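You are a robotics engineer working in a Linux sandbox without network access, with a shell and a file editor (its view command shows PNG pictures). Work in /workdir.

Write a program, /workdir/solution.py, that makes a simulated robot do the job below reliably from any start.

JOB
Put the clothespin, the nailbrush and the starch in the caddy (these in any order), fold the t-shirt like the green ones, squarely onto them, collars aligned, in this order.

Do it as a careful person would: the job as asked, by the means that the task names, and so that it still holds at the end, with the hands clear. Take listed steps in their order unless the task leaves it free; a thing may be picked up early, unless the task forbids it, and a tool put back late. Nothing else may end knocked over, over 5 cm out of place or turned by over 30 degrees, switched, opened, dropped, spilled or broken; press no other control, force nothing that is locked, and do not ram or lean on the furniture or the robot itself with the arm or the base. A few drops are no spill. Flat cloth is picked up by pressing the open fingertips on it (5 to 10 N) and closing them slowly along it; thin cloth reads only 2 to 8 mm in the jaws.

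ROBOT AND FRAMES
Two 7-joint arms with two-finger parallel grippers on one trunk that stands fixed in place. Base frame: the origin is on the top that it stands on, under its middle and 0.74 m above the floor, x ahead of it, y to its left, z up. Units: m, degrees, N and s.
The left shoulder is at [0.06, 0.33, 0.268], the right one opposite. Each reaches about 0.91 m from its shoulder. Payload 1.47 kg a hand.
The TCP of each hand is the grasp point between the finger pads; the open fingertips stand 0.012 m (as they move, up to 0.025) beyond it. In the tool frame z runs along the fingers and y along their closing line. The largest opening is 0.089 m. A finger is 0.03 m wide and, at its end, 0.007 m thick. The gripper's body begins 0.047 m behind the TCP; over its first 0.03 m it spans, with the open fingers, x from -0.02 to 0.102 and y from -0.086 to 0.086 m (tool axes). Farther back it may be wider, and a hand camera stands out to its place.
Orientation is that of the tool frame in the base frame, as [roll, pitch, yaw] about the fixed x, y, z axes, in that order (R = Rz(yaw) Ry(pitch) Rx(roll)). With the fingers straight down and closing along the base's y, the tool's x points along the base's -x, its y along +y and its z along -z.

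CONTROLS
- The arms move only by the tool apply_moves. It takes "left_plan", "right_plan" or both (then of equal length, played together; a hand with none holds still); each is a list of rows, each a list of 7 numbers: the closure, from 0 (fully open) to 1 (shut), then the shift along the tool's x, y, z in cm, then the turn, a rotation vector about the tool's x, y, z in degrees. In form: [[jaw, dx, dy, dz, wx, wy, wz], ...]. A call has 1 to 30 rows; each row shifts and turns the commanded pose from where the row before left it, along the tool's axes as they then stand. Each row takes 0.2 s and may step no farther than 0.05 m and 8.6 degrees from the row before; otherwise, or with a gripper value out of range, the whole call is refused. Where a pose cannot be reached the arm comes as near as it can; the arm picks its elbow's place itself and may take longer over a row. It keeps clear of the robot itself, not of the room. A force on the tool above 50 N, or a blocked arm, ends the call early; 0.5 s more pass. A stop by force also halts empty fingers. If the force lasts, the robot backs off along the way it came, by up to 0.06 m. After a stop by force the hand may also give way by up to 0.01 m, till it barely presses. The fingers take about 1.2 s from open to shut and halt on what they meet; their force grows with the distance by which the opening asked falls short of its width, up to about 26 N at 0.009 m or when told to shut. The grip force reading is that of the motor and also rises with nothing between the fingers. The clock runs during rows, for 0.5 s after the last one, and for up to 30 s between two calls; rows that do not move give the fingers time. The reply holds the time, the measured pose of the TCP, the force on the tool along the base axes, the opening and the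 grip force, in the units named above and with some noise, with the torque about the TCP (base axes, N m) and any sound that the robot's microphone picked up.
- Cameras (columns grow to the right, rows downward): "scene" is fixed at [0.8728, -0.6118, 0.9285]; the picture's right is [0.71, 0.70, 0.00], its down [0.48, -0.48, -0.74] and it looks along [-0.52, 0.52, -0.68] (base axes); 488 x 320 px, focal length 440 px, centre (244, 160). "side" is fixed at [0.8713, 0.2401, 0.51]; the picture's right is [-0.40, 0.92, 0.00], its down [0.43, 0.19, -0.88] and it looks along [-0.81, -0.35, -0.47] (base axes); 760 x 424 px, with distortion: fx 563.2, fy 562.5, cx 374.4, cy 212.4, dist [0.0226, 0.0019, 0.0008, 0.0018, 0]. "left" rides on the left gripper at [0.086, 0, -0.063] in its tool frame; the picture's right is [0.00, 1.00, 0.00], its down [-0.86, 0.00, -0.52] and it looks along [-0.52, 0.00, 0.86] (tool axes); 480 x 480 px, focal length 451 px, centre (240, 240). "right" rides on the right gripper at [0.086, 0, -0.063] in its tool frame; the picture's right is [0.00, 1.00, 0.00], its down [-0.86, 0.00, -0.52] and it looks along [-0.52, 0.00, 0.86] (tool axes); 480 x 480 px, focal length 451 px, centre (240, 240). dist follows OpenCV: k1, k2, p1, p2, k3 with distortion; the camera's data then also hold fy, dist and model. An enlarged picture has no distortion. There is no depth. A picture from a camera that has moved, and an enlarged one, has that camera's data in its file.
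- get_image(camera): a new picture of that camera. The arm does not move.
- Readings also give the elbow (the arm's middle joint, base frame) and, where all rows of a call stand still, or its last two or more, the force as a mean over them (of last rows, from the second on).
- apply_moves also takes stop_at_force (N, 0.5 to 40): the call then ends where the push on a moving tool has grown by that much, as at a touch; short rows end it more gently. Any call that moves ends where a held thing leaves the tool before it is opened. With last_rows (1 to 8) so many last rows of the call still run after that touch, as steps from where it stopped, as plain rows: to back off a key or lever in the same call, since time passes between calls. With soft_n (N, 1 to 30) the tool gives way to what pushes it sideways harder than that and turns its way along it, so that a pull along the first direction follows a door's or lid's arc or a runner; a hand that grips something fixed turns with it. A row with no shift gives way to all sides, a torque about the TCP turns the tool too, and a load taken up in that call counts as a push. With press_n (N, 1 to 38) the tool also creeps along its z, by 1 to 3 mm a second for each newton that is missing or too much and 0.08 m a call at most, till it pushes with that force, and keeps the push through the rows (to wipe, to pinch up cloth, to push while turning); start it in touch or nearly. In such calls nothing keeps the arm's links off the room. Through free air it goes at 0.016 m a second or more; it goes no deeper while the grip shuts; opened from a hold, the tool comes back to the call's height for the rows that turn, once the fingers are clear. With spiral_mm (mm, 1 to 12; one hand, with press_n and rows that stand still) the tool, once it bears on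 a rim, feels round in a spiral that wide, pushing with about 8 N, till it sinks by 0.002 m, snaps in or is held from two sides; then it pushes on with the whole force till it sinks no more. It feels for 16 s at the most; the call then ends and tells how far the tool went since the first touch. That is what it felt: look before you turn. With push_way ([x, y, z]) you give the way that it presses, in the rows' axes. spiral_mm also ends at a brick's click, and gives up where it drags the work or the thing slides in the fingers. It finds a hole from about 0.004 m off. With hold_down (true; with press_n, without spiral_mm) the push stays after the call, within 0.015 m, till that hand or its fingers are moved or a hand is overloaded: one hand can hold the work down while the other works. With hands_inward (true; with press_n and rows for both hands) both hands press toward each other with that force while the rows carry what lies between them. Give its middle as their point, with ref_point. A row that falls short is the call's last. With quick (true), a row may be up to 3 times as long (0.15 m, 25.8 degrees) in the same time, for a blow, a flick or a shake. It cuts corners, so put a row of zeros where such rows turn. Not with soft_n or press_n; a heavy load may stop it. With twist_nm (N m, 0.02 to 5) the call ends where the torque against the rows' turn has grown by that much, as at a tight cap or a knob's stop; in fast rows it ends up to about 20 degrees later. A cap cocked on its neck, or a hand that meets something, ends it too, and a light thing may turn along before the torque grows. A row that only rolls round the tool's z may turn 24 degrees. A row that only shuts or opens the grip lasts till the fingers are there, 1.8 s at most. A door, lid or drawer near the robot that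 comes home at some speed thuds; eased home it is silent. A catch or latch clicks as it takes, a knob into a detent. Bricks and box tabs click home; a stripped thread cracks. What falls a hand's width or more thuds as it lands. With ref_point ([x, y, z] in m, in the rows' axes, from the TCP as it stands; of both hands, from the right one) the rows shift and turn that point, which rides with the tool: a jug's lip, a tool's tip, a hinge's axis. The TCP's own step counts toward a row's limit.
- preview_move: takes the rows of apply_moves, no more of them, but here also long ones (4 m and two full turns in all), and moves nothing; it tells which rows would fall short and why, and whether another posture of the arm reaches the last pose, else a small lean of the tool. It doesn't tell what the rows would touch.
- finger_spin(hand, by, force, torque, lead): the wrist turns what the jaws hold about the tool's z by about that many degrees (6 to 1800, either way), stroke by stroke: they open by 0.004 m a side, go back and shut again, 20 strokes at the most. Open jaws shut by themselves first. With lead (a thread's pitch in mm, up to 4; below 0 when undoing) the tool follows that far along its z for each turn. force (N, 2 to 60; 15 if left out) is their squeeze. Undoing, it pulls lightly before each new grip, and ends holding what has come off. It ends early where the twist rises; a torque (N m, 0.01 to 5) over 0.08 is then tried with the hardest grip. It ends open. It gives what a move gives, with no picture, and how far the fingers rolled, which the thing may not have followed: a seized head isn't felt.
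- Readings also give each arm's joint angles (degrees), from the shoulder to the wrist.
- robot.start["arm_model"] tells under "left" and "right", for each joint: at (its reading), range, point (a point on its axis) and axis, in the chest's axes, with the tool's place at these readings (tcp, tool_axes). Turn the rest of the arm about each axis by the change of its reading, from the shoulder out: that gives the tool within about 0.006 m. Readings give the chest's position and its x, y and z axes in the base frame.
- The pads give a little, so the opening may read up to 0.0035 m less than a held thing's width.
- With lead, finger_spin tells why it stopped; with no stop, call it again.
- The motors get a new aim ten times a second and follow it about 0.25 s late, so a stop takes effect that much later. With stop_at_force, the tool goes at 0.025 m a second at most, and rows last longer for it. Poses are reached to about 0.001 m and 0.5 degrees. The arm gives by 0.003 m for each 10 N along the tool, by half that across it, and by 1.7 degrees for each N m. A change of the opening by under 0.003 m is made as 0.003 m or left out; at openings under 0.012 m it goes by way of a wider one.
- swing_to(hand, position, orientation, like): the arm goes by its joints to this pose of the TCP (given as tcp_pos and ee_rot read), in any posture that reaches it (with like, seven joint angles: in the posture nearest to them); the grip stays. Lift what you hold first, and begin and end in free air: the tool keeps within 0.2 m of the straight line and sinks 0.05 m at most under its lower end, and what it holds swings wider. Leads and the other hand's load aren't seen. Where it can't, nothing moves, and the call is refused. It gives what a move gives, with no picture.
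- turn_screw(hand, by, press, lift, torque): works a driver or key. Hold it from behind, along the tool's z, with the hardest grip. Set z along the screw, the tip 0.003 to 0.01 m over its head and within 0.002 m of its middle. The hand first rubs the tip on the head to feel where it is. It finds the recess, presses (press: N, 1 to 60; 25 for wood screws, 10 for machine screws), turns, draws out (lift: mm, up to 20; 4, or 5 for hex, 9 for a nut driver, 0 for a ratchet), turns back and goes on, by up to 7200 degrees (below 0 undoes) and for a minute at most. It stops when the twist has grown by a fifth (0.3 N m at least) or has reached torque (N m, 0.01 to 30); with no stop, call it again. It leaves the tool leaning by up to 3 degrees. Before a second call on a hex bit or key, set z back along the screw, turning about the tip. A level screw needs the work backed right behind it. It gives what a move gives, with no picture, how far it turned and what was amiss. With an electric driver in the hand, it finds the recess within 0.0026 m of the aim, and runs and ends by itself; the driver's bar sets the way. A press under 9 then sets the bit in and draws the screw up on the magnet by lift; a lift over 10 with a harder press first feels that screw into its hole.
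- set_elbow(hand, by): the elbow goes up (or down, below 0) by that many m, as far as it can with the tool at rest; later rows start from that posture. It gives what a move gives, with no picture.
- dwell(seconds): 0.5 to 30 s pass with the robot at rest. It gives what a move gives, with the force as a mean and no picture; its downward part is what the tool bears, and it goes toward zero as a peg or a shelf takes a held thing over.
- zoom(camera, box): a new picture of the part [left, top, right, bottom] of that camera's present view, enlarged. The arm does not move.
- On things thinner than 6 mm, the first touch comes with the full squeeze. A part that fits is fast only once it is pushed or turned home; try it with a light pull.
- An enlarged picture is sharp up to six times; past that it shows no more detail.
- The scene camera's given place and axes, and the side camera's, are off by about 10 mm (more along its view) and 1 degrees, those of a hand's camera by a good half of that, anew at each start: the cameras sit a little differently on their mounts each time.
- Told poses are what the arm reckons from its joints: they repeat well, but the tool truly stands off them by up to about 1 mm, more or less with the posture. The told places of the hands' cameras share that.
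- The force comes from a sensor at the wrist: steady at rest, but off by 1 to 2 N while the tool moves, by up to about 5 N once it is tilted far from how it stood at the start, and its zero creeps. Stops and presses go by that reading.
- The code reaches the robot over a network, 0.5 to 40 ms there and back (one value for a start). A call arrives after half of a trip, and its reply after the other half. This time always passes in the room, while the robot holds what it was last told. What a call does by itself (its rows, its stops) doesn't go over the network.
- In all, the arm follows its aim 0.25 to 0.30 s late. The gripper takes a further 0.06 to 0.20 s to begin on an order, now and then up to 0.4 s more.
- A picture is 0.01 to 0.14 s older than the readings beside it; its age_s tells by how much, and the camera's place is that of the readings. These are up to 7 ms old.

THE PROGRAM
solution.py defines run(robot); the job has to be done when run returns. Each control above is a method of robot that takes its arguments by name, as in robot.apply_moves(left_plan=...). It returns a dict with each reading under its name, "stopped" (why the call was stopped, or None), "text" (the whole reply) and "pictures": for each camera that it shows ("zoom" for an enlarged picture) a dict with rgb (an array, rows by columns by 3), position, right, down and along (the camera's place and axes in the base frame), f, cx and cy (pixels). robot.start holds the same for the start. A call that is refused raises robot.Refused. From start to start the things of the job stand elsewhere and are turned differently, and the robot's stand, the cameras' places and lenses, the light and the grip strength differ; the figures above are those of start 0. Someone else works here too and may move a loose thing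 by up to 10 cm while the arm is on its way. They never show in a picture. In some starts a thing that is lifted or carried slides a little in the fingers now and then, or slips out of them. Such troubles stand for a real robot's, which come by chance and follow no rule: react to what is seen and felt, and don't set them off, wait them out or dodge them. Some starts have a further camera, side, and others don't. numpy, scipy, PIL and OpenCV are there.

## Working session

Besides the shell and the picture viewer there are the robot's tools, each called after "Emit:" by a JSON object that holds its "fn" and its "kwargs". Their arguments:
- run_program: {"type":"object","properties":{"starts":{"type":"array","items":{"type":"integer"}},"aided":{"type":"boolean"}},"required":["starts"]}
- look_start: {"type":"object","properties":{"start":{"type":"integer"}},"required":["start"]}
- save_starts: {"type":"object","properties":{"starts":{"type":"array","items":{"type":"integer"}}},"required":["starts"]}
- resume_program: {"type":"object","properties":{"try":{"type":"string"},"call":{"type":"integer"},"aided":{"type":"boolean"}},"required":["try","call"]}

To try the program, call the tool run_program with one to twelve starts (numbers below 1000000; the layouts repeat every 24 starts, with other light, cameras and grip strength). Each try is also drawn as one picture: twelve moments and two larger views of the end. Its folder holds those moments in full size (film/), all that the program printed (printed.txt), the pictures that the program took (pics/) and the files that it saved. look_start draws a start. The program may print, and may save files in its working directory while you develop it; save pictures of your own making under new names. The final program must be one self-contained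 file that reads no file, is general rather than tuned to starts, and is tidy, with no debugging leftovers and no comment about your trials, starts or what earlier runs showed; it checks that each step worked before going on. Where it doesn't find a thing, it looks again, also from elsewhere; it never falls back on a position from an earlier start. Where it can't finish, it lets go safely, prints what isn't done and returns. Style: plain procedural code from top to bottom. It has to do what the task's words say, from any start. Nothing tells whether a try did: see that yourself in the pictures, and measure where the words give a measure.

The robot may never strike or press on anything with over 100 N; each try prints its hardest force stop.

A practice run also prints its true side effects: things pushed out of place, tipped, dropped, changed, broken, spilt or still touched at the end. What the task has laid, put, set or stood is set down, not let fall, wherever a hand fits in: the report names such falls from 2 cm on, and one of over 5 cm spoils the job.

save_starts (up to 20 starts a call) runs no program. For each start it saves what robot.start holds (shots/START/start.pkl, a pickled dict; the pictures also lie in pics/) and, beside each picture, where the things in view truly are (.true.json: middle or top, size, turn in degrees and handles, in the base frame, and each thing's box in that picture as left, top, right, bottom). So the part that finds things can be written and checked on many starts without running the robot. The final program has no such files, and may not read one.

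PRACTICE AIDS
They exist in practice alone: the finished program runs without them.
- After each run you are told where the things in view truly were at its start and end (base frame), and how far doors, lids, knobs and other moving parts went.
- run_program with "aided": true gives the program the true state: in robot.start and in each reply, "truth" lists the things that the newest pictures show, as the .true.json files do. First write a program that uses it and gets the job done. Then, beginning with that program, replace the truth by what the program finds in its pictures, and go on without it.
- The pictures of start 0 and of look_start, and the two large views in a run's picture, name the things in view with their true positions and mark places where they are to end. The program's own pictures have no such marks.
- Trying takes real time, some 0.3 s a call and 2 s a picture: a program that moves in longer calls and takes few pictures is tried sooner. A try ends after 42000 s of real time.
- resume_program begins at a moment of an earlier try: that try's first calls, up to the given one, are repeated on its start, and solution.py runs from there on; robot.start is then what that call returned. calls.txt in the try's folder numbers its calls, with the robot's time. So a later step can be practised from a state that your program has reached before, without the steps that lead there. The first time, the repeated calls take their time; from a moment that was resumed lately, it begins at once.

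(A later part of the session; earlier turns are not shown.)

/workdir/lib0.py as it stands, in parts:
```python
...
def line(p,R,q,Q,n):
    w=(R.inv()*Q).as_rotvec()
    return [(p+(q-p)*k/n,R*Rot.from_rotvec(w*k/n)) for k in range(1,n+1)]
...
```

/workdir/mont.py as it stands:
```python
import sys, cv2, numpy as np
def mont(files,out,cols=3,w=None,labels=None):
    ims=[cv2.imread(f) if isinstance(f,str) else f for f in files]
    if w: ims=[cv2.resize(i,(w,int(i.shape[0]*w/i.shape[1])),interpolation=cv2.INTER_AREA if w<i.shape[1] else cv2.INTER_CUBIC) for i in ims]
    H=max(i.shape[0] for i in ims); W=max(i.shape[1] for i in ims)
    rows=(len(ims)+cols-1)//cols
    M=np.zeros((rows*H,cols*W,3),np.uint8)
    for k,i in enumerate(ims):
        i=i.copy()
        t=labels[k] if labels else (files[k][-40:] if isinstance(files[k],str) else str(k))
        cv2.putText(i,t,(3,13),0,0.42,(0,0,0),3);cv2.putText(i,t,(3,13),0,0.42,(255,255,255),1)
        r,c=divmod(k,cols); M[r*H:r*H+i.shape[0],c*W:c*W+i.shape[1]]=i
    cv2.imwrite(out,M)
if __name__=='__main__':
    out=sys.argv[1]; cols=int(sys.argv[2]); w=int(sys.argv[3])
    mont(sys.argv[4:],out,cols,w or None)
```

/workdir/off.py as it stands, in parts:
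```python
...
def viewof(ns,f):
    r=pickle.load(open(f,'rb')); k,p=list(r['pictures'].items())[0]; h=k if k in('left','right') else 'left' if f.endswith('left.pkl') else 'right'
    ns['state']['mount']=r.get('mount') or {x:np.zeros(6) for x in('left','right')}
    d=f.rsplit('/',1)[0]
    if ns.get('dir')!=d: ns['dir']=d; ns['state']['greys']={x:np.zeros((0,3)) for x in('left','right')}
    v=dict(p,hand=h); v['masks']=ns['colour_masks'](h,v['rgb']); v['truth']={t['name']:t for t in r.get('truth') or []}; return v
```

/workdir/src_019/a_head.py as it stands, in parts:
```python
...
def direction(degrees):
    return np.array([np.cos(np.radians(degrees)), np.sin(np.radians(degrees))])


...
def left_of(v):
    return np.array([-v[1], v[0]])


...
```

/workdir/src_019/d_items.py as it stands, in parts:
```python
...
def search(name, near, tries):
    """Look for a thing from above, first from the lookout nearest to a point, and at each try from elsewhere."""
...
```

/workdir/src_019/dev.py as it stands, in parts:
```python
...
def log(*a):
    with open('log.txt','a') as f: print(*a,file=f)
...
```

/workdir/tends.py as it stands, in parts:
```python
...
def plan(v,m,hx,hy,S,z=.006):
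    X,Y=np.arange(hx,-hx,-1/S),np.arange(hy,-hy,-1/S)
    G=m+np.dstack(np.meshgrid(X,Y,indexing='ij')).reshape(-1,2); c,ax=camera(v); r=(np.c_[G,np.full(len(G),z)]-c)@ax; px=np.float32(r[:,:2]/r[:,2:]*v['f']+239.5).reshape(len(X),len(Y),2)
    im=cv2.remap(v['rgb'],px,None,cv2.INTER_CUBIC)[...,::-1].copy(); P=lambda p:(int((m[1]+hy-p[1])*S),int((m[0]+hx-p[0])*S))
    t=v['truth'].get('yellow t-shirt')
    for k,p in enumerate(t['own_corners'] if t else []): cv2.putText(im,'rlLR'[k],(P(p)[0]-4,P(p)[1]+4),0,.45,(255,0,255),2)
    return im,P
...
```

```bash
cd /workdir; grep -c "^refused" runs/01[3689]_*/log.txt | grep -v ":0"; grep -h -A2 "^refused" runs/01[689]_*/log.txt | cut -c1-250 | head -60; python3 - <<'E'
import re,glob
for d in sorted(glob.glob('runs/01[689]_*')):
    L=open(d+'/log.txt').read().split('\n'); n=0; prev=0; out=[]
    for i,l in enumerate(L):
        m=re.search(r'\[(\w+)\] rows (\d+) t ([\d.]+)',l)
        if not m: continue
        t=float(m.group(3))
        if m.group(2)=='3':
            for o,g in re.findall(r' o([\d.]+) g([\d.]+)',l):
                if 0.0005<float(o)<0.012 and float(g)<12 and t-prev>2: out.append((m.group(1),o,g,round(t-prev,1)))
        prev=t
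    print(d,out)
E
```

```text
runs/018_start740/log.txt:1
runs/019_start744/log.txt:2
runs/019_start749/log.txt:1
runs/019_start755/log.txt:2
runs/019_start760/log.txt:2
runs/019_start769/log.txt:3
runs/019_start775/log.txt:2
runs/019_start780/log.txt:2
runs/019_start795/log.txt:3
runs/019_start806/log.txt:2
runs/019_start815/log.txt:2
refused right [ 2.0000e-01 -1.5000e-01  1.6000e-01  2.0201e+02 -2.0230e+01  1.5200e+00
  3.0000e-02]
  [hem2] rows 4 t 201.2 real 6 r [0.194, -0.15, 0.14] [202, -20, 1] F[-0.6, 0.0, 1.0] o0.0338 g0.2 e-0.07 
--
refused right [ 1.0000e-01  1.5000e-01  1.6000e-01  1.8755e+02 -0.0000e+00 -0.0000e+00
  3.0000e-02]
  [side3] rows 6 t 252.7 real 16 r [0.109, 0.119, 0.144] [190, 0, 0] F[0.1, 0.1, -0.7] o0.034 g0.0 e-0.06  right hand out of reach, approached as far as the arm can: row 6 (row 6: the arm would meet the other arm; short by 0.032 m and 3.0 degrees)
--
refused right [ 8.0000e-02  1.5000e-01  1.6000e-01  1.9101e+02 -0.0000e+00 -0.0000e+00
  3.0000e-02]
  [side7] rows 6 t 395.6 real 13 r [0.101, 0.115, 0.141] [193, 0, -1] F[0.4, 0.6, -0.7] o0.0335 g0.1 e-0.06  right hand out of reach, approached as far as the arm can: row 6 (row 6: the arm would meet the other arm; short by 0.035 m and 3.0 degrees)
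--
refused right [ 1.1000e-01  1.6000e-01  1.6000e-01  1.9502e+02 -0.0000e+00 -0.0000e+00
  3.0000e-02]
  [side2] rows 6 t 210.0 real 11 r [0.127, 0.127, 0.145] [197, 0, 0] F[-0.1, 0.2, -0.6] o0.0339 g0.0 e-0.01  right hand out of reach, approached as far as the arm can: row 6 (row 6: the arm would meet the other arm; short by 0.035 m and 2.0 degrees)
--
refused right [ 1.1000e-01  1.7000e-01  1.6000e-01  1.8606e+02 -0.0000e+00 -0.0000e+00
  3.0000e-02]
  [side3] rows 6 t 241.0 real 14 r [0.124, 0.145, 0.142] [188, 0, 0] F[0.6, -0.2, -0.6] o0.0336 g0.0 e-0.04  right hand out of reach, approached as far as the arm can: row 6 (row 6: the arm would meet the other arm; short by 0.026 m and 2.0 degrees)
--
refused right [ 1.000e-01  1.600e-01  1.600e-01  1.846e+02 -0.000e+00 -0.000e+00
  3.000e-02]
  [side7] rows 6 t 384.2 real 13 r [0.116, 0.131, 0.142] [188, 0, 0] F[0.5, -0.1, -0.6] o0.0344 g0.0 e-0.05  right hand out of reach, approached as far as the arm can: row 6 (row 6: the arm would meet the other arm; short by 0.036 m and 3.0 degrees)
--
refused right [ 9.0000e-02  1.4000e-01  1.6000e-01  1.9025e+02 -0.0000e+00 -0.0000e+00
  3.0000e-02]
  [side2] rows 6 t 187.5 real 12 r [0.103, 0.115, 0.146] [192, 0, 0] F[-0.2, -1.0, 0.0] o0.034 g0.1 e-0.06  right hand out of reach, approached as far as the arm can: row 6 (row 6: the arm would meet the other arm; short by 0.031 m and 2.0 degrees)
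--
refused right [ 9.0000e-02  1.4000e-01  1.6000e-01  1.8686e+02 -0.0000e+00 -0.0000e+00
  3.0000e-02]
  [side4] rows 6 t 260.8 real 12 r [0.101, 0.117, 0.142] [189, 0, 0] F[-0.4, -1.1, 0.2] o0.0336 g0.0 e-0.07  right hand out of reach, approached as far as the arm can: row 6 (row 6: the arm would meet the other arm; short by 0.022 m and 2.0 degrees)
--
refused right [ 8.0000e-02  1.4000e-01  1.6000e-01  1.9758e+02 -0.0000e+00 -0.0000e+00
  3.0000e-02]
  [side4] rows 6 t 313.2 real 14 r [0.098, 0.115, 0.143] [200, 0, -1] F[0.3, -1.0, -0.2] o0.0335 g0.0 e-0.05  right hand out of reach, approached as far as the arm can: row 6 (row 6: the arm would meet the other arm; short by 0.031 m and 2.0 degrees)
--
refused right [ 9.0000e-02  1.4000e-01  1.6000e-01  1.8783e+02 -0.0000e+00 -0.0000e+00
  3.0000e-02]
  [side11] rows 6 t 559.8 real 14 r [0.1, 0.115, 0.147] [190, 0, 0] F[0.6, -1.2, -1.0] o0.034 g0.0 e-0.07  right hand out of reach, approached as far as the arm can: row 6 (row 6: the arm would meet the other arm; short by 0.025 m and 2.0 degrees)
--
refused right [ 1.0000e-01  1.4000e-01  1.6000e-01  1.9426e+02 -0.0000e+00 -0.0000e+00
  3.0000e-02]
  [side0] rows 6 t 709.1 real 13 r [0.112, 0.119, 0.143] [196, 0, -1] F[0.1, -0.9, -0.2] o0.034 g0.0 e-0.03  right hand out of reach, approached as far as the arm can: row 6 (row 6: the arm would meet the other arm; short by 0.026 m and 2.0 degrees)
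--
refused right [ 1.0000e-01  1.5000e-01  1.6000e-01  1.9238e+02 -0.0000e+00 -0.0000e+00
  3.0000e-02]
  [side6] rows 6 t 368.2 real 12 r [0.114, 0.12, 0.145] [195, 0, 0] F[-0.5, 0.1, 0.0] o0.0344 g0.0 e-0.04  right hand out of reach, approached as far as the arm can: row 6 (row 6: the arm would meet the other arm; short by 0.035 m and 2.0 degrees)
--
refused right [ 1.200e-01  1.600e-01  1.600e-01  1.993e+02 -0.000e+00 -0.000e+00
  3.000e-02]
  [side0] rows 6 t 447.6 real 18 r [0.122, 0.137, 0.141] [201, 0, 0] F[-0.6, 0.4, 0.0] o0.0344 g0.1 e-0.01  right hand out of reach, approached as far as the arm can: row 6 (row 6: the arm would meet the other arm; short by 0.021 m and 1.0 degrees)
--
refused right [ 1.0000e-01  1.5000e-01  1.6000e-01  1.8643e+02 -0.0000e+00 -0.0000e+00
  3.0000e-02]
  [side4] rows 6 t 306.9 real 15 r [0.11, 0.122, 0.143] [188, 0, 0] F[0.5, 0.2, 0.5] o0.0335 g0.2 e-0.06  right hand out of reach, approached as far as the arm can: row 6 (row 6: the arm would meet the other arm; short by 0.026 m and 2.0 degrees)
--
refused right [ 1.0000e-01  1.4000e-01  1.6000e-01  1.8834e+02 -0.0000e+00 -0.0000e+00
  3.0000e-02]
  [side0] rows 6 t 448.9 real 17 r [0.111, 0.12, 0.143] [190, 0, 0] F[0.5, -0.4, 0.4] o0.0341 g0.1 e-0.06  right hand out of reach, approached as far as the arm can: row 6 (row 6: the arm would meet the other arm; short by 0.023 m and 2.0 degrees)
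--
runs/016_start696 [('ends0', '0.0036', '8.7', 5.9), ('side2', '0.0039', '8.5', 5.9), ('cross', '0.0036', '10.6', 6.0)]
runs/016_start697 [('ends0', '0.0041', '8.8', 5.9), ('side1', '0.0053', '6.1', 6.0), ('side1', '0.0036', '10.2', 6.0)]
runs/016_start699 [('side2', '0.0041', '10.4', 5.9), ('cross', '0.0027', '3.9', 6.0)]
runs/016_start704 [('side2', '0.0046', '8.5', 5.9), ('cross', '0.0038', '6.5', 6.0)]
runs/016_start707 [('ends0', '0.004', '9.5', 6.0), ('ends0', '0.0043', '8.2', 5.9), ('side2', '0.0036', '9.0', 6.0)]
runs/016_start708 [('ends0', '0.004', '9.1', 5.9)]
runs/016_start709 [('ends0', '0.004', '9.5', 5.9), ('ends0', '0.004', '5.2', 5.9), ('cuffs1', '0.004', '9.1', 6.0), ('side1', '0.004', '7.0', 6.0)]
runs/016_start711 [('ends0', '0.0038', '6.4', 5.9), ('side1', '0.0046', '7.7', 5.9)]
runs/016_start712 [('ends0', '0.0043', '9.4', 5.9), ('ends0', '0.0031', '6.4', 5.9), ('ends1', '0.0031', '3.1', 6.0), ('hem2', '0.0048', '8.3', 6.0), ('side1', '0.0043', '6.8', 6.0)]
runs/016_start714 [('ends0', '0.004', '6.7', 6.0)]
runs/016_start716 [('ends0', '0.0044', '8.8', 6.0), ('ends0', '0.0044', '7.9', 5.9), ('side2', '0.0036', '6.3', 6.0)]
runs/016_start719 [('ends0', '0.0041', '9.7', 6.0), ('ends2', '0.0032', '4.4', 6.0), ('ends2', '0.0048', '6.8', 6.0)]
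runs/018_start722 [('ends0', '0.0041', '10.1', 5.9), ('side1', '0.0041', '7.1', 6.0), ('side2', '0.0036', '3.1', 5.9), ('cross', '0.0069', '9.7', 5.9)]
runs/018_start724 [('ends0', '0.004', '7.9', 5.9), ('side1', '0.004', '10.3', 6.0), ('side2', '0.004', '7.7', 5.9)]
runs/018_start725 [('ends0', '0.0061', '10.6', 6.0), ('side2', '0.0036', '5.5', 6.0), ('cross', '0.004', '6.1', 5.9)]
runs/018_start726 [('side1', '0.0044', '6.2', 6.0), ('side2', '0.0037', '4.8', 5.9), ('side2', '0.0037', '5.2', 5.9)]
runs/018_start728 [('ends0', '0.004', '7.7', 6.0), ('side2', '0.004', '6.7', 6.0)]
runs/018_start729 [('ends0', '0.0041', '8.2', 5.9), ('cuffs1', '0.0037', '9.7', 6.0), ('ends4', '0.0041', '7.6', 6.0), ('ends5', '0.0037', '6.8', 6.0), ('cuffs6', '0.0041', '8.8', 6.0), ('hem8', '0.0044', '6.7', 6.0), ('ends9', '0.0041', '9.0', 6.0)]
runs/018_start730 [('side1', '0.0048', '5.0', 5.9), ('side2', '0.004', '9.9', 5.9), ('cross', '0.004', '7.1', 5.9), ('cross', '0.0045', '5.5', 5.9)]
runs/018_start737 [('ends0', '0.0049', '4.8', 5.9), ('ends0', '0.0049', '8.4', 6.0), ('hem1', '0.0049', '5.2', 6.0), ('cross', '0.004', '9.5', 6.0)]
runs/018_start740 [('ends1', '0.0061', '6.1', 5.9), ('ends4', '0.0036', '3.1', 6.0), ('ends4', '0.004', '8.2', 6.0), ('ends5', '0.0032', '6.2', 6.0)]
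runs/018_start741 [('side1', '0.0045', '7.4', 5.9), ('side2', '0.0032', '7.3', 5.9), ('cross', '0.0035', '9.4', 5.9), ('cross', '0.0048', '8.3', 5.9)]
runs/018_start742 [('ends0', '0.0072', '9.9', 5.9), ('side2', '0.004', '6.5', 6.0), ('cross', '0.0044', '9.9', 6.0)]
runs/018_start743 [('ends0', '0.0041', '6.0', 6.0)]
runs/019_start744 [('ends0', '0.0043', '6.1', 5.9), ('side3', '0.0035', '6.1', 6.0), ('leftfar5', '0.0043', '9.8', 5.9)]
runs/019_start749 [('ends0', '0.0039', '7.2', 6.0), ('hem3', '0.0045', '5.1', 6.0), ('hem6', '0.0045', '6.6', 5.9)]
runs/019_start755 [('ends0', '0.0039', '7.2', 6.0), ('leftfar5', '0.0059', '11.6', 5.9), ('leftfar5', '0.0036', '8.1', 5.9), ('hem8', '0.0039', '7.3', 6.0)]
runs/019_start760 [('ends0', '0.0044', '6.4', 6.0), ('side2', '0.0044', '7.1', 6.0)]
runs/019_start769 [('hem3', '0.004', '8.4', 5.9), ('ends6', '0.0045', '6.0', 6.0), ('farright9', '0.0045', '7.3', 6.0), ('side11', '0.004', '5.3', 5.9), ('farright12', '0.0045', '7.6', 6.0), ('leftfar13', '0.0073', '11.6', 5.9), ('leftfar13', '0.004', '10.7', 5.9), ('side0', '0.0035', '11.7', 5.9), ('side0', '0.0047', '6.2', 5.9)]
runs/019_start775 [('side6', '0.0036', '4.8', 6.0), ('farright3', '0.0036', '7.0', 6.0)]
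runs/019_start780 [('ends0', '0.004', '10.9', 6.0), ('leftfar2', '0.004', '9.4', 5.9), ('side4', '0.0044', '5.8', 6.0)]
runs/019_start788 [('leftfar5', '0.0039', '6.4', 5.9)]
runs/019_start795 [('ends0', '0.0036', '5.8', 5.9), ('ends0', '0.0053', '4.9', 6.0), ('farright3', '0.006', '11.5', 6.0)]
runs/019_start801 [('farright5', '0.004', '5.9', 5.9), ('farright5', '0.004', '10.1', 5.9), ('farright10', '0.0036', '7.9', 6.0)]
runs/019_start806 [('ends0', '0.0044', '8.4', 6.0), ('side4', '0.0041', '6.9', 6.0)]
runs/019_start815 [('ends0', '0.0036', '4.4', 5.9), ('farright1', '0.0053', '5.1', 6.0), ('farright1', '0.004', '5.7', 5.9), ('leftfar2', '0.0036', '10.2', 5.9)]
```

```bash
cd /workdir; python3 - <<'E'
import re,glob
for d in sorted(glob.glob('runs/01[34689]_*')):
    L=open(d+'/log.txt').read().split('\n'); 
    for i,l in enumerate(L):
        if 'left the tool' in l and 'NOTDONE' not in l and 'rows' in l:
            print(d[5:], l[:230]); 
            k=[j for j in range(i-1,max(0,i-12),-1) if ' rows ' in L[j]][:2]
            for j in k[::-1]: print('       <',L[j][:200])
E
sed -n 75,90p runs/019_start795/log.txt | cut -c1-100 >/dev/null; ls runs/019_start795 | head; 
```

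```text
013_start133   [home] rows 1 t 342.2 real 21 l [0.323, 0.474, 0.008] [105, -4, 17] F[-0.1, 0.0, 0.0] o0.0697 g0.1 e0.08 stopped in row 1 (left hand): the held thing left the tool; the commanded pose is now the measured one
       <   [home] rows 2 t 336.2 real 8 l [0.404, 0.164, 0.002] [105, -5, 17] F[0.1, 0.0, 0.2] o0.0697 g0.0 e0.18 
       <   [home] rows 23 t 341.3 real 165 l [0.319, 0.497, 0.007] [105, -4, 18] F[2.4, -4.8, 7.8] o0.0728 g3.4 e0.08 
013_start185   [home] rows 1 t 399.3 real 9 l [0.361, 0.449, 0.007] [158, -17, 7] F[0.3, 1.0, 0.6] o0.0699 g0.1 e0.15 stopped in row 1 (left hand): the held thing left the tool; the commanded pose is now the measured one
       <   [home] rows 2 t 394.7 real 8 l [0.551, 0.346, 0.003] [158, -17, 7] F[0.1, 0.6, 0.9] o0.0699 g0.0 e0.27 
       <   [home] rows 16 t 398.4 real 71 l [0.341, 0.461, 0.005] [158, -17, 6] F[3.8, -1.4, 6.2] o0.0712 g2.3 e0.14 
013_start56   [home] rows 1 t 348.8 real 17 l [0.321, 0.49, 0.009] [108, -6, 17] F[-0.6, -1.3, 0.9] o0.07 g0.0 e0.09 stopped in row 1 (left hand): the held thing left the tool; the commanded pose is now the measured one
       <   [home] rows 2 t 342.8 real 8 l [0.425, 0.187, 0.004] [109, -6, 17] F[-0.7, -1.0, 0.9] o0.07 g0.0 e0.18 
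       <   [home] rows 23 t 348.0 real 156 l [0.314, 0.514, 0.007] [108, -6, 17] F[0.7, -6.1, 9.5] o0.0715 g3.0 e0.09 
013_start82   [home] rows 1 t 350.3 real 18 l [0.352, 0.423, 0.007] [103, -4, 18] F[0.2, -0.2, 0.1] o0.0688 g0.3 e0.10 stopped in row 1 (left hand): the held thing left the tool; the commanded pose is now the measured one
       <   [home] rows 2 t 344.6 real 7 l [0.382, 0.163, 0.002] [104, -4, 17] F[0.3, -0.4, 0.5] o0.07 g0.0 e0.16 
       <   [home] rows 19 t 349.5 real 106 l [0.352, 0.446, 0.006] [103, -4, 18] F[1.2, -5.3, 7.4] o0.0724 g3.1 e0.10 
014_start592   [items] rows 3 t 30.8 real 4 r [0.334, -0.08, 0.107] [142, -11, 9] F[-0.1, 0.3, 0.1] o0.0 g5.5 e0.05 stopped in row 3 (right hand): the held thing left the tool; the commanded pose is now the measured one
       <   [items] rows 1 t 28.3 real 7 r [0.334, -0.08, 0.007] [141, -12, 9] F[0.3, -0.3, -0.2] o0.0501 g0.0 e0.16 
       <   [items] rows 1 t 29.6 real 5 r [0.335, -0.08, 0.007] [142, -12, 9] F[0.1, 0.2, 0.1] o0.03 g28.3 e0.16 
014_start592   [items] rows 3 t 69.3 real 5 r [0.266, -0.342, 0.107] [133, -10, 11] F[-0.2, 0.0, -0.1] o0.0 g13.6 e-0.07 stopped in row 3 (right hand): the held thing left the tool; the commanded pose is now the measured one
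       <   [items] rows 1 t 67.2 real 4 r [0.265, -0.343, 0.007] [133, -10, 11] F[0.1, -0.2, 0.6] o0.0417 g0.0 e0.03 
       <   [items] rows 1 t 68.0 real 3 r [0.266, -0.343, 0.007] [133, -10, 11] F[-0.1, 0.3, 0.5] o0.0213 g22.7 e0.03 
014_start592   [home] rows 1 t 885.8 real 26 l [0.332, 0.467, 0.008] [113, -7, 16] F[0.7, -0.6, 3.2] o0.0711 g0.0 e0.09 stopped in row 1 (left hand): the held thing left the tool; the commanded pose is now the measured one
       <   [home] rows 2 t 879.3 real 10 l [0.421, 0.159, 0.002] [113, -7, 16] F[0.4, -0.1, 0.5] o0.0696 g0.1 e0.18 
       <   [home] rows 23 t 884.5 real 147 l [0.326, 0.49, 0.005] [113, -6, 16] F[2.0, -4.1, 6.6] o0.0744 g2.9 e0.09 
014_start636   [ends1] rows 1 t 180.1 real 30 l [0.487, 0.177, 0.379] [91, 0, 0] F[0.0, 0.3, -0.2] o0.0 g21.4 e0.10 r [0.488, -0.176, 0.38] [270, 0, -1] F[-0.2, -0.5, -0.6] o0.0033 g25.8 e0.10 stopped in row 1 (left hand): the held thing left 
       <   [ends1] rows 3 t 177.2 real 291 l [0.344, -0.057, 0.005] [87, 0, 0] F[-1.1, 0.8, 5.9] o0.0037 g8.5 e0.15 
       <   [ends1] rows 7 t 179.2 real 89 l [0.483, 0.152, 0.379] [90, 0, 0] F[0.4, -9.0, 0.1] o0.0033 g7.2 e0.10 r [0.485, -0.147, 0.379] [270, -1, 0] F[-0.1, 8.9, -0.2] o0.0033 g25.8 e0.10 
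016_start712   [ends0] rows 1 t 162.9 real 33 l [0.472, 0.174, 0.381] [90, 0, 0] F[0.3, 0.0, 0.1] o0.0 g12.4 e0.09 r [0.471, -0.173, 0.38] [270, 0, 0] F[-0.1, 0.3, -0.8] o0.0041 g8.4 e0.09 stopped in row 1 (left hand): the held thing left the 
       <   [ends0] rows 3 t 160.2 real 395 l [0.376, -0.023, 0.009] [75, 0, -1] F[-0.2, 0.2, 6.0] o0.0031 g6.4 e0.16 
       <   [ends0] rows 6 t 162.0 real 88 l [0.468, 0.151, 0.377] [90, 0, 0] F[0.3, -4.6, -0.8] o0.0031 g5.9 e0.09 r [0.47, -0.15, 0.38] [270, 0, 0] F[0.3, 4.8, -0.3] o0.0041 g8.7 e0.09 
018_start729   [ends5] rows 6 t 358.3 real 49 l [0.484, 0.132, 0.373] [90, 0, 0] F[0.0, 0.0, -0.2] o0.0 g23.2 e0.11 r [0.484, -0.18, 0.378] [270, 0, 1] F[0.2, 0.5, -0.3] o0.0037 g5.8 e0.09 stopped in row 6 (left hand): the held thing left the 
       <   [ends5] rows 3 t 354.6 real 22 l [0.431, 0.093, 0.008] [74, 0, 0] F[-0.2, 0.3, 0.2] o0.0337 g0.1 e0.17 
       <   [ends5] rows 3 t 356.6 real 60 l [0.433, 0.093, 0.002] [74, 0, 0] F[-1.3, 0.9, 6.5] o0.0007 g27.6 e0.17 
019_start788   [ends0] rows 14 t 168.3 real 67 l [0.315, 0.177, 0.149] [91, 0, 1] F[-0.5, 0.4, 0.0] o0.0031 g22.2 e-0.03 r [0.316, -0.175, 0.151] [269, 0, -2] F[-0.3, 0.1, 0.0] o0.0 g18.2 e-0.02 stopped in row 9 (right hand): the held thing le
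       <   [ends0] rows 7 t 165.3 real 47 l [0.534, 0.15, 0.376] [89, -1, 0] F[-0.2, -7.2, -0.4] o0.0035 g21.6 e0.15 r [0.532, -0.148, 0.381] [271, 0, 0] F[-0.7, 7.2, -0.5] o0.0043 g21.8 e0.15 
       <   [ends0] rows 1 t 166.0 real 17 l [0.533, 0.163, 0.382] [90, 0, -1] F[-0.8, -18.5, -0.3] o0.0031 g22.3 e0.14 r [0.533, -0.16, 0.38] [271, 0, 1] F[-0.3, 18.9, -0.1] o0.0043 g22.0 e0.14 
019_start795   [ends0] rows 1 t 133.9 real 28 l [0.485, 0.122, 0.382] [86, 0, 0] F[0.5, 0.5, -0.1] o0.0 g12.7 e0.11 r [0.458, -0.22, 0.379] [266, 0, 0] F[-0.3, -0.4, 0.0] o0.0031 g4.9 e0.06 stopped in row 1 (left hand): the held thing left the
       <   [ends0] rows 3 t 131.2 real 263 l [0.342, -0.066, 0.008] [79, 0, 0] F[-0.6, 1.4, 6.2] o0.0053 g4.9 e0.15 
       <   [ends0] rows 6 t 133.0 real 60 l [0.482, 0.105, 0.377] [85, 0, 0] F[0.9, -0.2, -1.1] o0.0043 g2.5 e0.11 r [0.458, -0.202, 0.381] [266, 0, 0] F[0.0, 1.9, 0.1] o0.0031 g4.9 e0.07 
019_start795   [ends1] rows 7 t 180.8 real 75 l [0.482, 0.106, 0.376] [86, 0, 0] F[1.0, 0.5, 0.2] o0.0 g17.6 e0.12 r [0.459, -0.202, 0.379] [266, 0, 0] F[-0.2, -0.1, -0.4] o0.0036 g22.1 e0.08 stopped in row 7 (left hand): the held thing left t
       <   [ends1] rows 4 t 176.2 real 71 l [0.386, -0.136, 0.007] [57, 1, 4] F[0.5, 0.7, 0.1] o0.0336 g0.0 e0.21 
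       <   [ends1] rows 3 t 178.6 real 104 l [0.387, -0.137, 0.002] [57, 1, 3] F[-0.2, 2.4, 7.3] o0.0012 g21.8 e0.21 
01_survey_left.pkl
02_survey_right.pkl
03_survey_left.pkl
04_survey_right.pkl
05_survey_left.pkl
06_survey_right.pkl
07_survey_left.pkl
08_survey_right.pkl
09_survey_left.pkl
10_survey_right.pkl
```

```bash
cd /workdir; cat off.py tseq.py tpair.py show.py; grep -h -A4 "^refused" runs/019_start744/log.txt | cut -c1-250 | head -8
```

```text
# offline access to the program's functions
import pickle,glob,sys,numpy as np,cv2
def prog(*parts):
    ns={}; exec(''.join(open('/workdir/src/'+p).read() for p in parts),ns); ns['log']=lambda *a:None; return ns
def viewof(ns,f):
    r=pickle.load(open(f,'rb')); k,p=list(r['pictures'].items())[0]; h=k if k in('left','right') else 'left' if f.endswith('left.pkl') else 'right'
    ns['state']['mount']=r.get('mount') or {x:np.zeros(6) for x in('left','right')}
    d=f.rsplit('/',1)[0]
    if ns.get('dir')!=d: ns['dir']=d; ns['state']['greys']={x:np.zeros((0,3)) for x in('left','right')}
    v=dict(p,hand=h); v['masks']=ns['colour_masks'](h,v['rgb']); v['truth']={t['name']:t for t in r.get('truth') or []}; return v
#!/usr/bin/env python3
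# tseq.py cols px run... : overviews in order with truth letters and the hold taken after each
from tends import *
ims=[];N=[]; W=int(sys.argv[2])
for spec in sys.argv[3:]:
    d,_,first=spec.partition(':'); d='runs/'+d; L=open(d+'/log.txt').read(); work=np.array(re.search(r'room \[(.*?)\]',L).group(1).split(),float)
    for g in sorted(glob.glob(d+'/0[1-4]_*left.pkl')): viewof(ns,g)
    parts=re.split(r'\nflat ',L)[1:]
    for f,part in zip(sorted(glob.glob(d+'/*_o[0-9]*_left.pkl')),parts):
        if int(f.split('/')[-1].split('_')[0])<int(first or 0): continue
        im,P=plan(viewof(ns,f),placed(work,(0.2,0)),.27,.27,W/.54); kind=re.search(r'\[(hem|cuffs|ends|side)',part)
        for l in part.split('\n'):
            if re.match(r'  \[(hem|cuffs|ends)',l) and 'rows 3 ' in l:
                for h,x,y,z,o in re.findall(r' ([lr]) \[(.*?), (.*?), (.*?)\] .*? o(\S+)',l):
                    if float(z)<.02 and float(o)<.02 and not(h=='l' and kind.group(1)=='ends'): cv2.circle(im,P((float(x),float(y))),6,(0,0,255) if h=='r' else (255,0,0),2)
        ims.append(im[:W,:W]); N.append(f.split('start')[1][:-9]+' '+(kind.group(1) if kind else ''))
mont(ims,'view/a.png',int(sys.argv[1]),None,N)
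#!/usr/bin/env python3
# non-flat, no-hem overviews with the corners that the pair holds would take
from tends import *
ims=[];N=[];W=230
for d in sorted(glob.glob('runs/01[3468]_*')):
    L=open(d+'/log.txt').read(); m=re.search(r'room \[(.*?)\]',L)
    if not m or '235' in d: continue
    work=state['work']=np.array(m.group(1).split()[:3],float)
    for g in sorted(glob.glob(d+'/0[1-4]_*left.pkl')): viewof(ns,g)
    for f in sorted(glob.glob(d+'/*_o[1-9]*_left.pkl')):
        v=viewof(ns,f); o=shirt_outline(v); t=v['truth'].get('yellow t-shirt')
        if o is None or not t or find_hem(v,o) or t['lies_open']>.85: continue
        im,P=plan(v,placed(work,(0.2,0)),.27,.27,W/.54)
        for a,c in((0,(255,0,0)),(-135,(0,0,255)),(135,(0,160,0))): cv2.circle(im,P(outermost(o,work,a)),6,c,2)
        ims.append(im[:W,:W]); N.append(f.split('start')[1][:-9])
print(len(ims)); mont(ims,'view/a.png',8,None,N)
#!/usr/bin/env python3
# usage: show.py out cols width pattern...   (patterns relative to runs/)
import sys,glob,pickle,cv2,numpy as np
from mont import mont
def img(f):
    r=pickle.load(open(f,'rb')); return np.ascontiguousarray(list(r['pictures'].values())[0]['rgb'][...,::-1])
def square(i,w):
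    s=w/max(i.shape[:2]); return cv2.resize(i,None,fx=s,fy=s,interpolation=cv2.INTER_AREA if s<1 else cv2.INTER_CUBIC)
if __name__=='__main__':
    fs=[f for p in sys.argv[4:] for f in sorted(glob.glob('runs/'+p+'.pkl'))]
    mont([square(img(f),int(sys.argv[3])) for f in fs],'view/'+sys.argv[1]+'.png',int(sys.argv[2]),None,[f.split('start')[1][:-4] for f in fs]); print(len(fs))
refused right [ 1.0000e-01  1.5000e-01  1.6000e-01  1.8755e+02 -0.0000e+00 -0.0000e+00
  3.0000e-02]
  [side3] rows 6 t 252.7 real 16 r [0.109, 0.119, 0.144] [190, 0, 0] F[0.1, 0.1, -0.7] o0.034 g0.0 e-0.06  right hand out of reach, approached as far as the arm can: row 6 (row 6: the arm would meet the other arm; short by 0.032 m and 3.0 degrees)
  [side3] rows 3 t 253.9 real 3 r [0.096, 0.149, 0.035] [188, 0, 0] F[0.0, 0.3, -0.3] o0.034 g0.1 e-0.07 
  swung left [  20.  -10.    0.  110.    0.   80. -152.] [43.3, -9.6, -22.8, 137.4, -4.5, 51.8, -148.9] 256.9  [ 0.     0.     0.001  0.048 -0.284 -0.139]
--
refused right [ 8.0000e-02  1.5000e-01  1.6000e-01  1.9101e+02 -0.0000e+00 -0.0000e+00
  3.0000e-02]
```

```bash
cd /workdir; cat tends.py | head -30; cat > tmiss.py <<'E'
#!/usr/bin/env python3
# missed pinches drawn on the overview before them
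from tends import *
ims=[];N=[];W=300
for d in sorted(glob.glob('runs/'+sys.argv[1])):
    L=open(d+'/log.txt').read(); 
    for g in sorted(glob.glob(d+'/0[1-4]_*left.pkl')): viewof(ns,g)
    parts=re.split(r'\nflat ',L)[1:]
    for f,part in zip(sorted(glob.glob(d+'/*_o[0-9]*_left.pkl'),key=lambda f:int(f.split('/')[-1].split('_')[0])),parts):
        ls=part.split('\n')
        for i,l in enumerate(ls):
            if 'NOTDONE a pinch missed' in l and '[fetch]' not in ls[i-2]:
                for h,x,y,z,yaw,o in re.findall(r' ([lr]) \[(.*?), (.*?), (.*?)\] \[(-?\d+).*? o(\S+)',ls[i-2]):
                    if float(o)<.0005:
                        p=np.array([float(x),float(y)]); im,P=plan(viewof(ns,f),p,.06,.06,W/.12); a=left_of(direction(float(yaw)))*.017; b=direction(float(yaw))*.012
                        for s in(1,-1): cv2.line(im,P(p+s*a-b),P(p+s*a+b),(0,0,255),2)
                        ims.append(im[:W,:W]); N.append(f.split('start')[1][:-9]+' '+ls[i-2].split(']')[0][3:])
mont(ims,'view/a.png',4,None,N)
E
chmod +x tmiss.py; ./tmiss.py '019_*'
```

```text
#!/usr/bin/env python3
# tends.py cols 'glob of ends pics' : tail picture (with truth + pinch) and the overview after it
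import sys,re
from off import *
from mont import mont
ns=prog('a_head.py','b_move.py','c_see.py','e_shapes.py'); globals().update(ns)
def plan(v,m,hx,hy,S,z=.006):
    X,Y=np.arange(hx,-hx,-1/S),np.arange(hy,-hy,-1/S)
    G=m+np.dstack(np.meshgrid(X,Y,indexing='ij')).reshape(-1,2); c,ax=camera(v); r=(np.c_[G,np.full(len(G),z)]-c)@ax; px=np.float32(r[:,:2]/r[:,2:]*v['f']+239.5).reshape(len(X),len(Y),2)
    im=cv2.remap(v['rgb'],px,None,cv2.INTER_CUBIC)[...,::-1].copy(); P=lambda p:(int((m[1]+hy-p[1])*S),int((m[0]+hx-p[0])*S))
    t=v['truth'].get('yellow t-shirt')
    for k,p in enumerate(t['own_corners'] if t else []): cv2.putText(im,'rlLR'[k],(P(p)[0]-4,P(p)[1]+4),0,.45,(255,0,255),2)
    return im,P
if __name__=='__main__':
  ims=[];N=[]
  for f in [f for p in sys.argv[2:] for f in sorted(glob.glob('runs/'+p+'.pkl'))]:
    d=f.rsplit('/',1)[0]; L=open(d+'/log.txt').read(); fs=sorted(glob.glob(d+'/*.pkl'))
    for g in sorted(glob.glob(d+'/0[1-4]_*left.pkl')): viewof(ns,g)
    work=np.array(re.search(r'room \[(.*?)\]',L).group(1).split(),float)
    k=[g for g in fs if '_ends' in g].index(f); tip=np.array(re.findall(r'tail \[(.*?)\]',L)[k].split(),float)
    a,P=plan(viewof(ns,f),placed(work,(0.25,0.03)),.14,.14,1100); cv2.circle(a,P(tip),6,(0,0,255),2)
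    b,P=plan(viewof(ns,fs[fs.index(f)+1]),placed(work,(0.2,0)),.25,.25,616)
    ims.append(np.hstack([a[:306,:306],b[:306,:306]])); N.append(f.split('start')[1][:-9])
  mont(ims,'view/a.png',int(sys.argv[1]),None,N)
```

View /workdir/view/a.png

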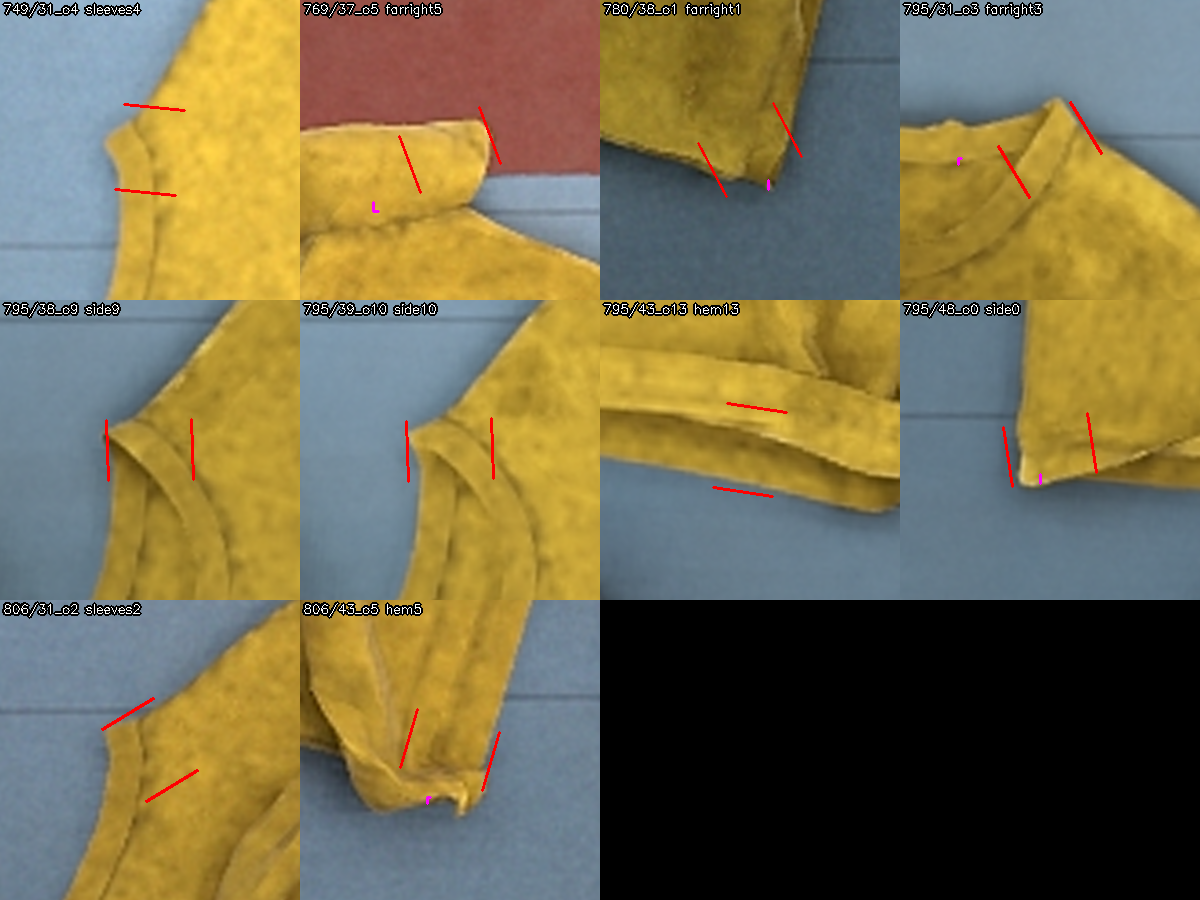

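```bash
cd /workdir; ./show.py a 6 300 '019_start744/*items_right'; grep -n "items\]\|pick\|inside" runs/019_start744/log.txt | cut -c1-210
```

```text
13
13:inside {'nailbrush': 0.0, 'clothespin': 0.0, 'starch': 0.0}
15:  [items] rows 3 t 25.8 real 35 r [0.393, -0.253, 0.16] [268, 0, 0] F[0.6, 0.4, 0.2] o0.05 g0.1 e0.00 
16:  [items] rows 1 t 26.6 real 4 r [0.391, -0.255, 0.06] [268, 0, 0] F[0.2, 0.1, 0.2] o0.05 g0.1 e0.06 
17:pick nailbrush [ 0.3923 -0.2573] 88.0 {'name': 'nailbrush', 'centre': [0.392, -0.254, 0.012], 'size': [0.078, 0.03, 0.024], 'yaw': -92.0, 'tilt': 0, 'foot_top_z': [0.0, 0.024]}
18:  [items] rows 2 t 27.8 real 5 r [0.394, -0.242, 0.041] [268, 0, -15] F[0.1, 0.5, -0.1] o0.05 g0.2 e0.10 
19:  [items] rows 1 t 29.7 real 6 r [0.393, -0.242, 0.007] [268, -1, -15] F[-0.2, 0.1, 0.2] o0.05 g0.0 e0.13 
20:  [items] rows 1 t 31.0 real 4 r [0.393, -0.243, 0.007] [268, 0, -15] F[-0.2, 0.5, 0.0] o0.03 g28.3 e0.13 
21:  [items] rows 3 t 32.1 real 5 r [0.393, -0.243, 0.108] [268, 0, -15] F[0.3, 0.0, 0.0] o0.03 g21.2 e0.06 
22:  [items] rows 15 t 35.7 real 13 r [0.174, -0.213, 0.109] [180, -27, 0] F[-0.2, -0.2, -0.4] o0.03 g27.9 e-0.06 
23:  [items] rows 2 t 36.6 real 4 r [0.175, -0.211, 0.062] [180, -15, 0] F[0.0, 0.0, -0.2] o0.03 g28.1 e-0.10 
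24:  [items] rows 2 t 39.1 real 10 r [0.175, -0.213, 0.023] [180, -15, 0] F[0.3, -0.1, -0.1] o0.03 g28.1 e-0.06 stopped in row 2 (right hand): the force on the tool changed by as much as was asked; the commande
25:  [items] rows 5 t 41.7 real 8 r [0.175, -0.212, 0.123] [180, -30, 0] F[0.2, 0.3, -0.2] o0.0381 g0.0 e-0.05 
26:  [items] rows 1 t 42.4 real 3 r [0.175, -0.211, 0.139] [180, -30, 0] F[0.0, -0.1, -0.3] o0.0381 g0.1 e-0.06 
28:  [items] rows 1 t 46.4 real 13 r [0.33, -0.214, 0.46] [270, 0, 31] F[0.5, -0.9, -0.5] o0.0888 g0.0 e-0.06 
29:inside {'nailbrush': 0.9, 'clothespin': 0.0, 'starch': 0.0}
31:  [items] rows 4 t 49.5 real 12 r [0.405, 0.018, 0.162] [285, 0, 0] F[-0.4, 0.0, 0.1] o0.0424 g0.0 e0.13 
32:  [items] rows 1 t 51.1 real 6 r [0.406, 0.02, 0.06] [285, 0, 0] F[0.0, 0.4, -0.3] o0.0424 g0.1 e0.17 
33:pick clothespin [0.4055 0.0176] -75.3 {'name': 'clothespin', 'centre': [0.404, 0.022, 0.008], 'size': [0.085, 0.022, 0.016], 'yaw': 105.0, 'tilt': 0, 'foot_top_z': [0.0, 0.016]}
34:  [items] rows 2 t 52.3 real 4 r [0.402, 0.032, 0.042] [285, 4, -14] F[-0.8, 0.4, 0.1] o0.0424 g0.0 e0.18 
35:  [items] rows 1 t 54.2 real 7 r [0.402, 0.032, 0.007] [285, 4, -15] F[-0.3, 0.3, -0.2] o0.0424 g0.0 e0.19 
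36:  [items] rows 1 t 55.5 real 5 r [0.402, 0.032, 0.007] [285, 4, -15] F[0.0, -0.1, 0.4] o0.0208 g28.0 e0.19 
37:  [items] rows 3 t 57.4 real 8 r [0.402, 0.032, 0.106] [285, 4, -15] F[-0.4, 0.6, -0.1] o0.0208 g27.6 e0.16 
38:  [items] rows 17 t 61.5 real 14 r [0.178, -0.158, 0.11] [180, -21, 0] F[-0.2, -0.6, -0.5] o0.0208 g27.8 e-0.03 
39:  [items] rows 2 t 62.4 real 5 r [0.178, -0.157, 0.063] [180, -15, 0] F[0.0, 0.0, -0.2] o0.0208 g28.1 e-0.03 
40:  [items] rows 2 t 65.1 real 14 r [0.177, -0.158, 0.019] [180, -15, 0] F[-0.6, 0.0, 1.7] o0.0208 g27.8 e0.01 stopped in row 2 (right hand): the force on the tool changed by as much as was asked; the commande
41:  [items] rows 5 t 66.8 real 6 r [0.178, -0.158, 0.119] [180, -21, 0] F[0.3, 0.4, -0.3] o0.0284 g0.2 e-0.04 
42:  [items] rows 1 t 67.6 real 3 r [0.177, -0.158, 0.14] [180, -24, 0] F[0.0, -0.1, -0.4] o0.0284 g0.0 e-0.04 
44:  [items] rows 1 t 71.8 real 13 r [0.33, -0.214, 0.459] [270, 0, 31] F[0.3, -0.4, -0.4] o0.0888 g0.0 e-0.06 
45:inside {'nailbrush': 0.94, 'clothespin': 0.82, 'starch': 0.0}
47:  [items] rows 3 t 74.9 real 12 r [0.316, -0.13, 0.16] [285, 0, 0] F[-0.1, -0.1, 0.4] o0.0861 g0.0 e-0.02 
48:  [items] rows 1 t 75.9 real 4 r [0.32, -0.132, 0.061] [285, 0, 0] F[-0.2, 0.1, 0.0] o0.0861 g0.0 e0.04 
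49:pick starch [ 0.3202 -0.1313] 14.9 {'name': 'starch', 'centre': [0.319, -0.129, 0.013], 'size': [0.066, 0.036, 0.026], 'yaw': -165.0, 'tilt': 0, 'foot_top_z': [0.0, 0.026]}
50:  [items] rows 2 t 76.9 real 4 r [0.321, -0.131, 0.039] [285, 4, -14] F[-0.4, 0.1, -0.1] o0.0861 g0.1 e0.08 
51:  [items] rows 1 t 78.8 real 6 r [0.32, -0.131, 0.003] [285, 4, -15] F[-0.1, 0.0, 0.1] o0.0861 g0.1 e0.12 
52:  [items] rows 1 t 80.1 real 6 r [0.319, -0.132, 0.005] [285, 4, -14] F[-0.2, 0.1, 1.0] o0.0651 g10.3 e0.12 
53:  [items] rows 3 t 82.1 real 9 r [0.32, -0.131, 0.104] [285, 4, -15] F[-0.1, 0.0, -0.4] o0.0651 g9.9 e0.03 
54:  [items] rows 16 t 85.8 real 17 r [0.22, -0.184, 0.107] [182, -15, 0] F[-0.4, 0.1, -0.5] o0.0651 g10.1 e-0.07 
55:  [items] rows 2 t 86.8 real 5 r [0.219, -0.184, 0.058] [182, -15, 0] F[0.0, 0.1, -0.9] o0.0651 g10.8 e-0.03 
56:  [items] rows 2 t 89.1 real 10 r [0.22, -0.183, 0.024] [182, -15, 0] F[0.2, -0.3, -0.3] o0.0651 g10.6 e0.01 stopped in row 2 (right hand): the force on the tool changed by as much as was asked; the commande
57:  [items] rows 1 t 89.8 real 5 r [0.22, -0.183, 0.044] [182, -15, 0] F[0.1, 0.2, -0.6] o0.0651 g10.5 e-0.02 
58:  [items] rows 1 t 90.5 real 4 r [0.209, -0.184, 0.059] [182, -15, 0] F[0.0, -0.1, -0.5] o0.0651 g10.7 e-0.05 
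59:  [items] rows 2 t 92.9 real 11 r [0.209, -0.184, 0.023] [182, -15, 0] F[-0.4, -0.4, -0.1] o0.0656 g10.1 e-0.00 stopped in row 2 (right hand): the force on the tool changed by as much as was asked; the comma
60:  [items] rows 1 t 93.6 real 4 r [0.21, -0.184, 0.043] [182, -15, 0] F[0.1, 0.0, -1.1] o0.0651 g10.6 e-0.03 
61:  [items] rows 1 t 95.2 real 8 r [0.228, -0.183, 0.06] [181, -15, 0] F[0.1, 0.2, -0.5] o0.0651 g10.3 e-0.02 
62:  [items] rows 2 t 96.6 real 7 r [0.228, -0.183, 0.046] [181, -15, 0] F[-0.3, -0.2, -0.8] o0.0651 g10.0 e-0.01 stopped in row 1 (right hand): the force on the tool changed by as much as was asked; the comman
63:  [items] rows 1 t 97.3 real 4 r [0.229, -0.183, 0.068] [181, -15, 0] F[0.1, 0.0, -0.6] o0.0651 g10.6 e-0.03 
64:  [items] rows 1 t 98.1 real 4 r [0.22, -0.193, 0.058] [181, -15, 0] F[0.4, -0.1, -1.0] o0.0651 g10.1 e-0.04 
65:  [items] rows 2 t 100.4 real 13 r [0.218, -0.193, 0.021] [182, -15, -1] F[-0.1, -0.1, -0.9] o0.0651 g10.3 e0.00 stopped in row 2 (right hand): the force on the tool changed by as much as was asked; the comm
66:  [items] rows 1 t 101.2 real 4 r [0.219, -0.193, 0.042] [182, -15, -1] F[0.2, -0.2, -0.9] o0.0651 g10.5 e-0.02 
67:  [items] rows 1 t 101.9 real 4 r [0.219, -0.174, 0.059] [182, -15, -1] F[-0.4, 0.0, -0.8] o0.0651 g10.0 e-0.03 
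68:  [items] rows 2 t 104.3 real 10 r [0.219, -0.173, 0.021] [182, -15, -1] F[0.3, -0.1, -0.5] o0.0651 g9.9 e0.02 stopped in row 2 (right hand): the force on the tool changed by as much as was asked; the comman
69:  [items] rows 1 t 105.1 real 3 r [0.219, -0.174, 0.041] [182, -15, 0] F[-0.2, -0.2, -0.7] o0.0651 g10.3 e-0.01 
70:  [items] rows 2 t 106.2 real 5 r [0.174, -0.184, 0.059] [181, -15, 0] F[-0.2, -0.2, -0.5] o0.0651 g10.6 e-0.08 
71:  [items] rows 2 t 108.2 real 10 r [0.174, -0.184, 0.031] [181, -15, 0] F[0.1, -0.1, -0.7] o0.0651 g10.8 e-0.05 stopped in row 2 (right hand): the force on the tool changed by as much as was asked; the comma
72:  [items] rows 6 t 110.2 real 8 r [0.174, -0.185, 0.131] [182, -27, 0] F[-0.1, -0.1, -0.2] o0.0724 g0.0 e-0.06 
74:  [items] rows 1 t 114.1 real 13 r [0.33, -0.213, 0.46] [270, 0, 31] F[0.3, -0.3, -0.6] o0.0883 g0.0 e-0.06 
75:inside {'nailbrush': 0.44, 'clothespin': 0.55, 'starch': 1.05}
86:inside {'nailbrush': 0.72, 'clothespin': 0.48, 'starch': 1.02}
449:inside {'nailbrush': 0.75, 'clothespin': 0.5, 'starch': 1.03}
```

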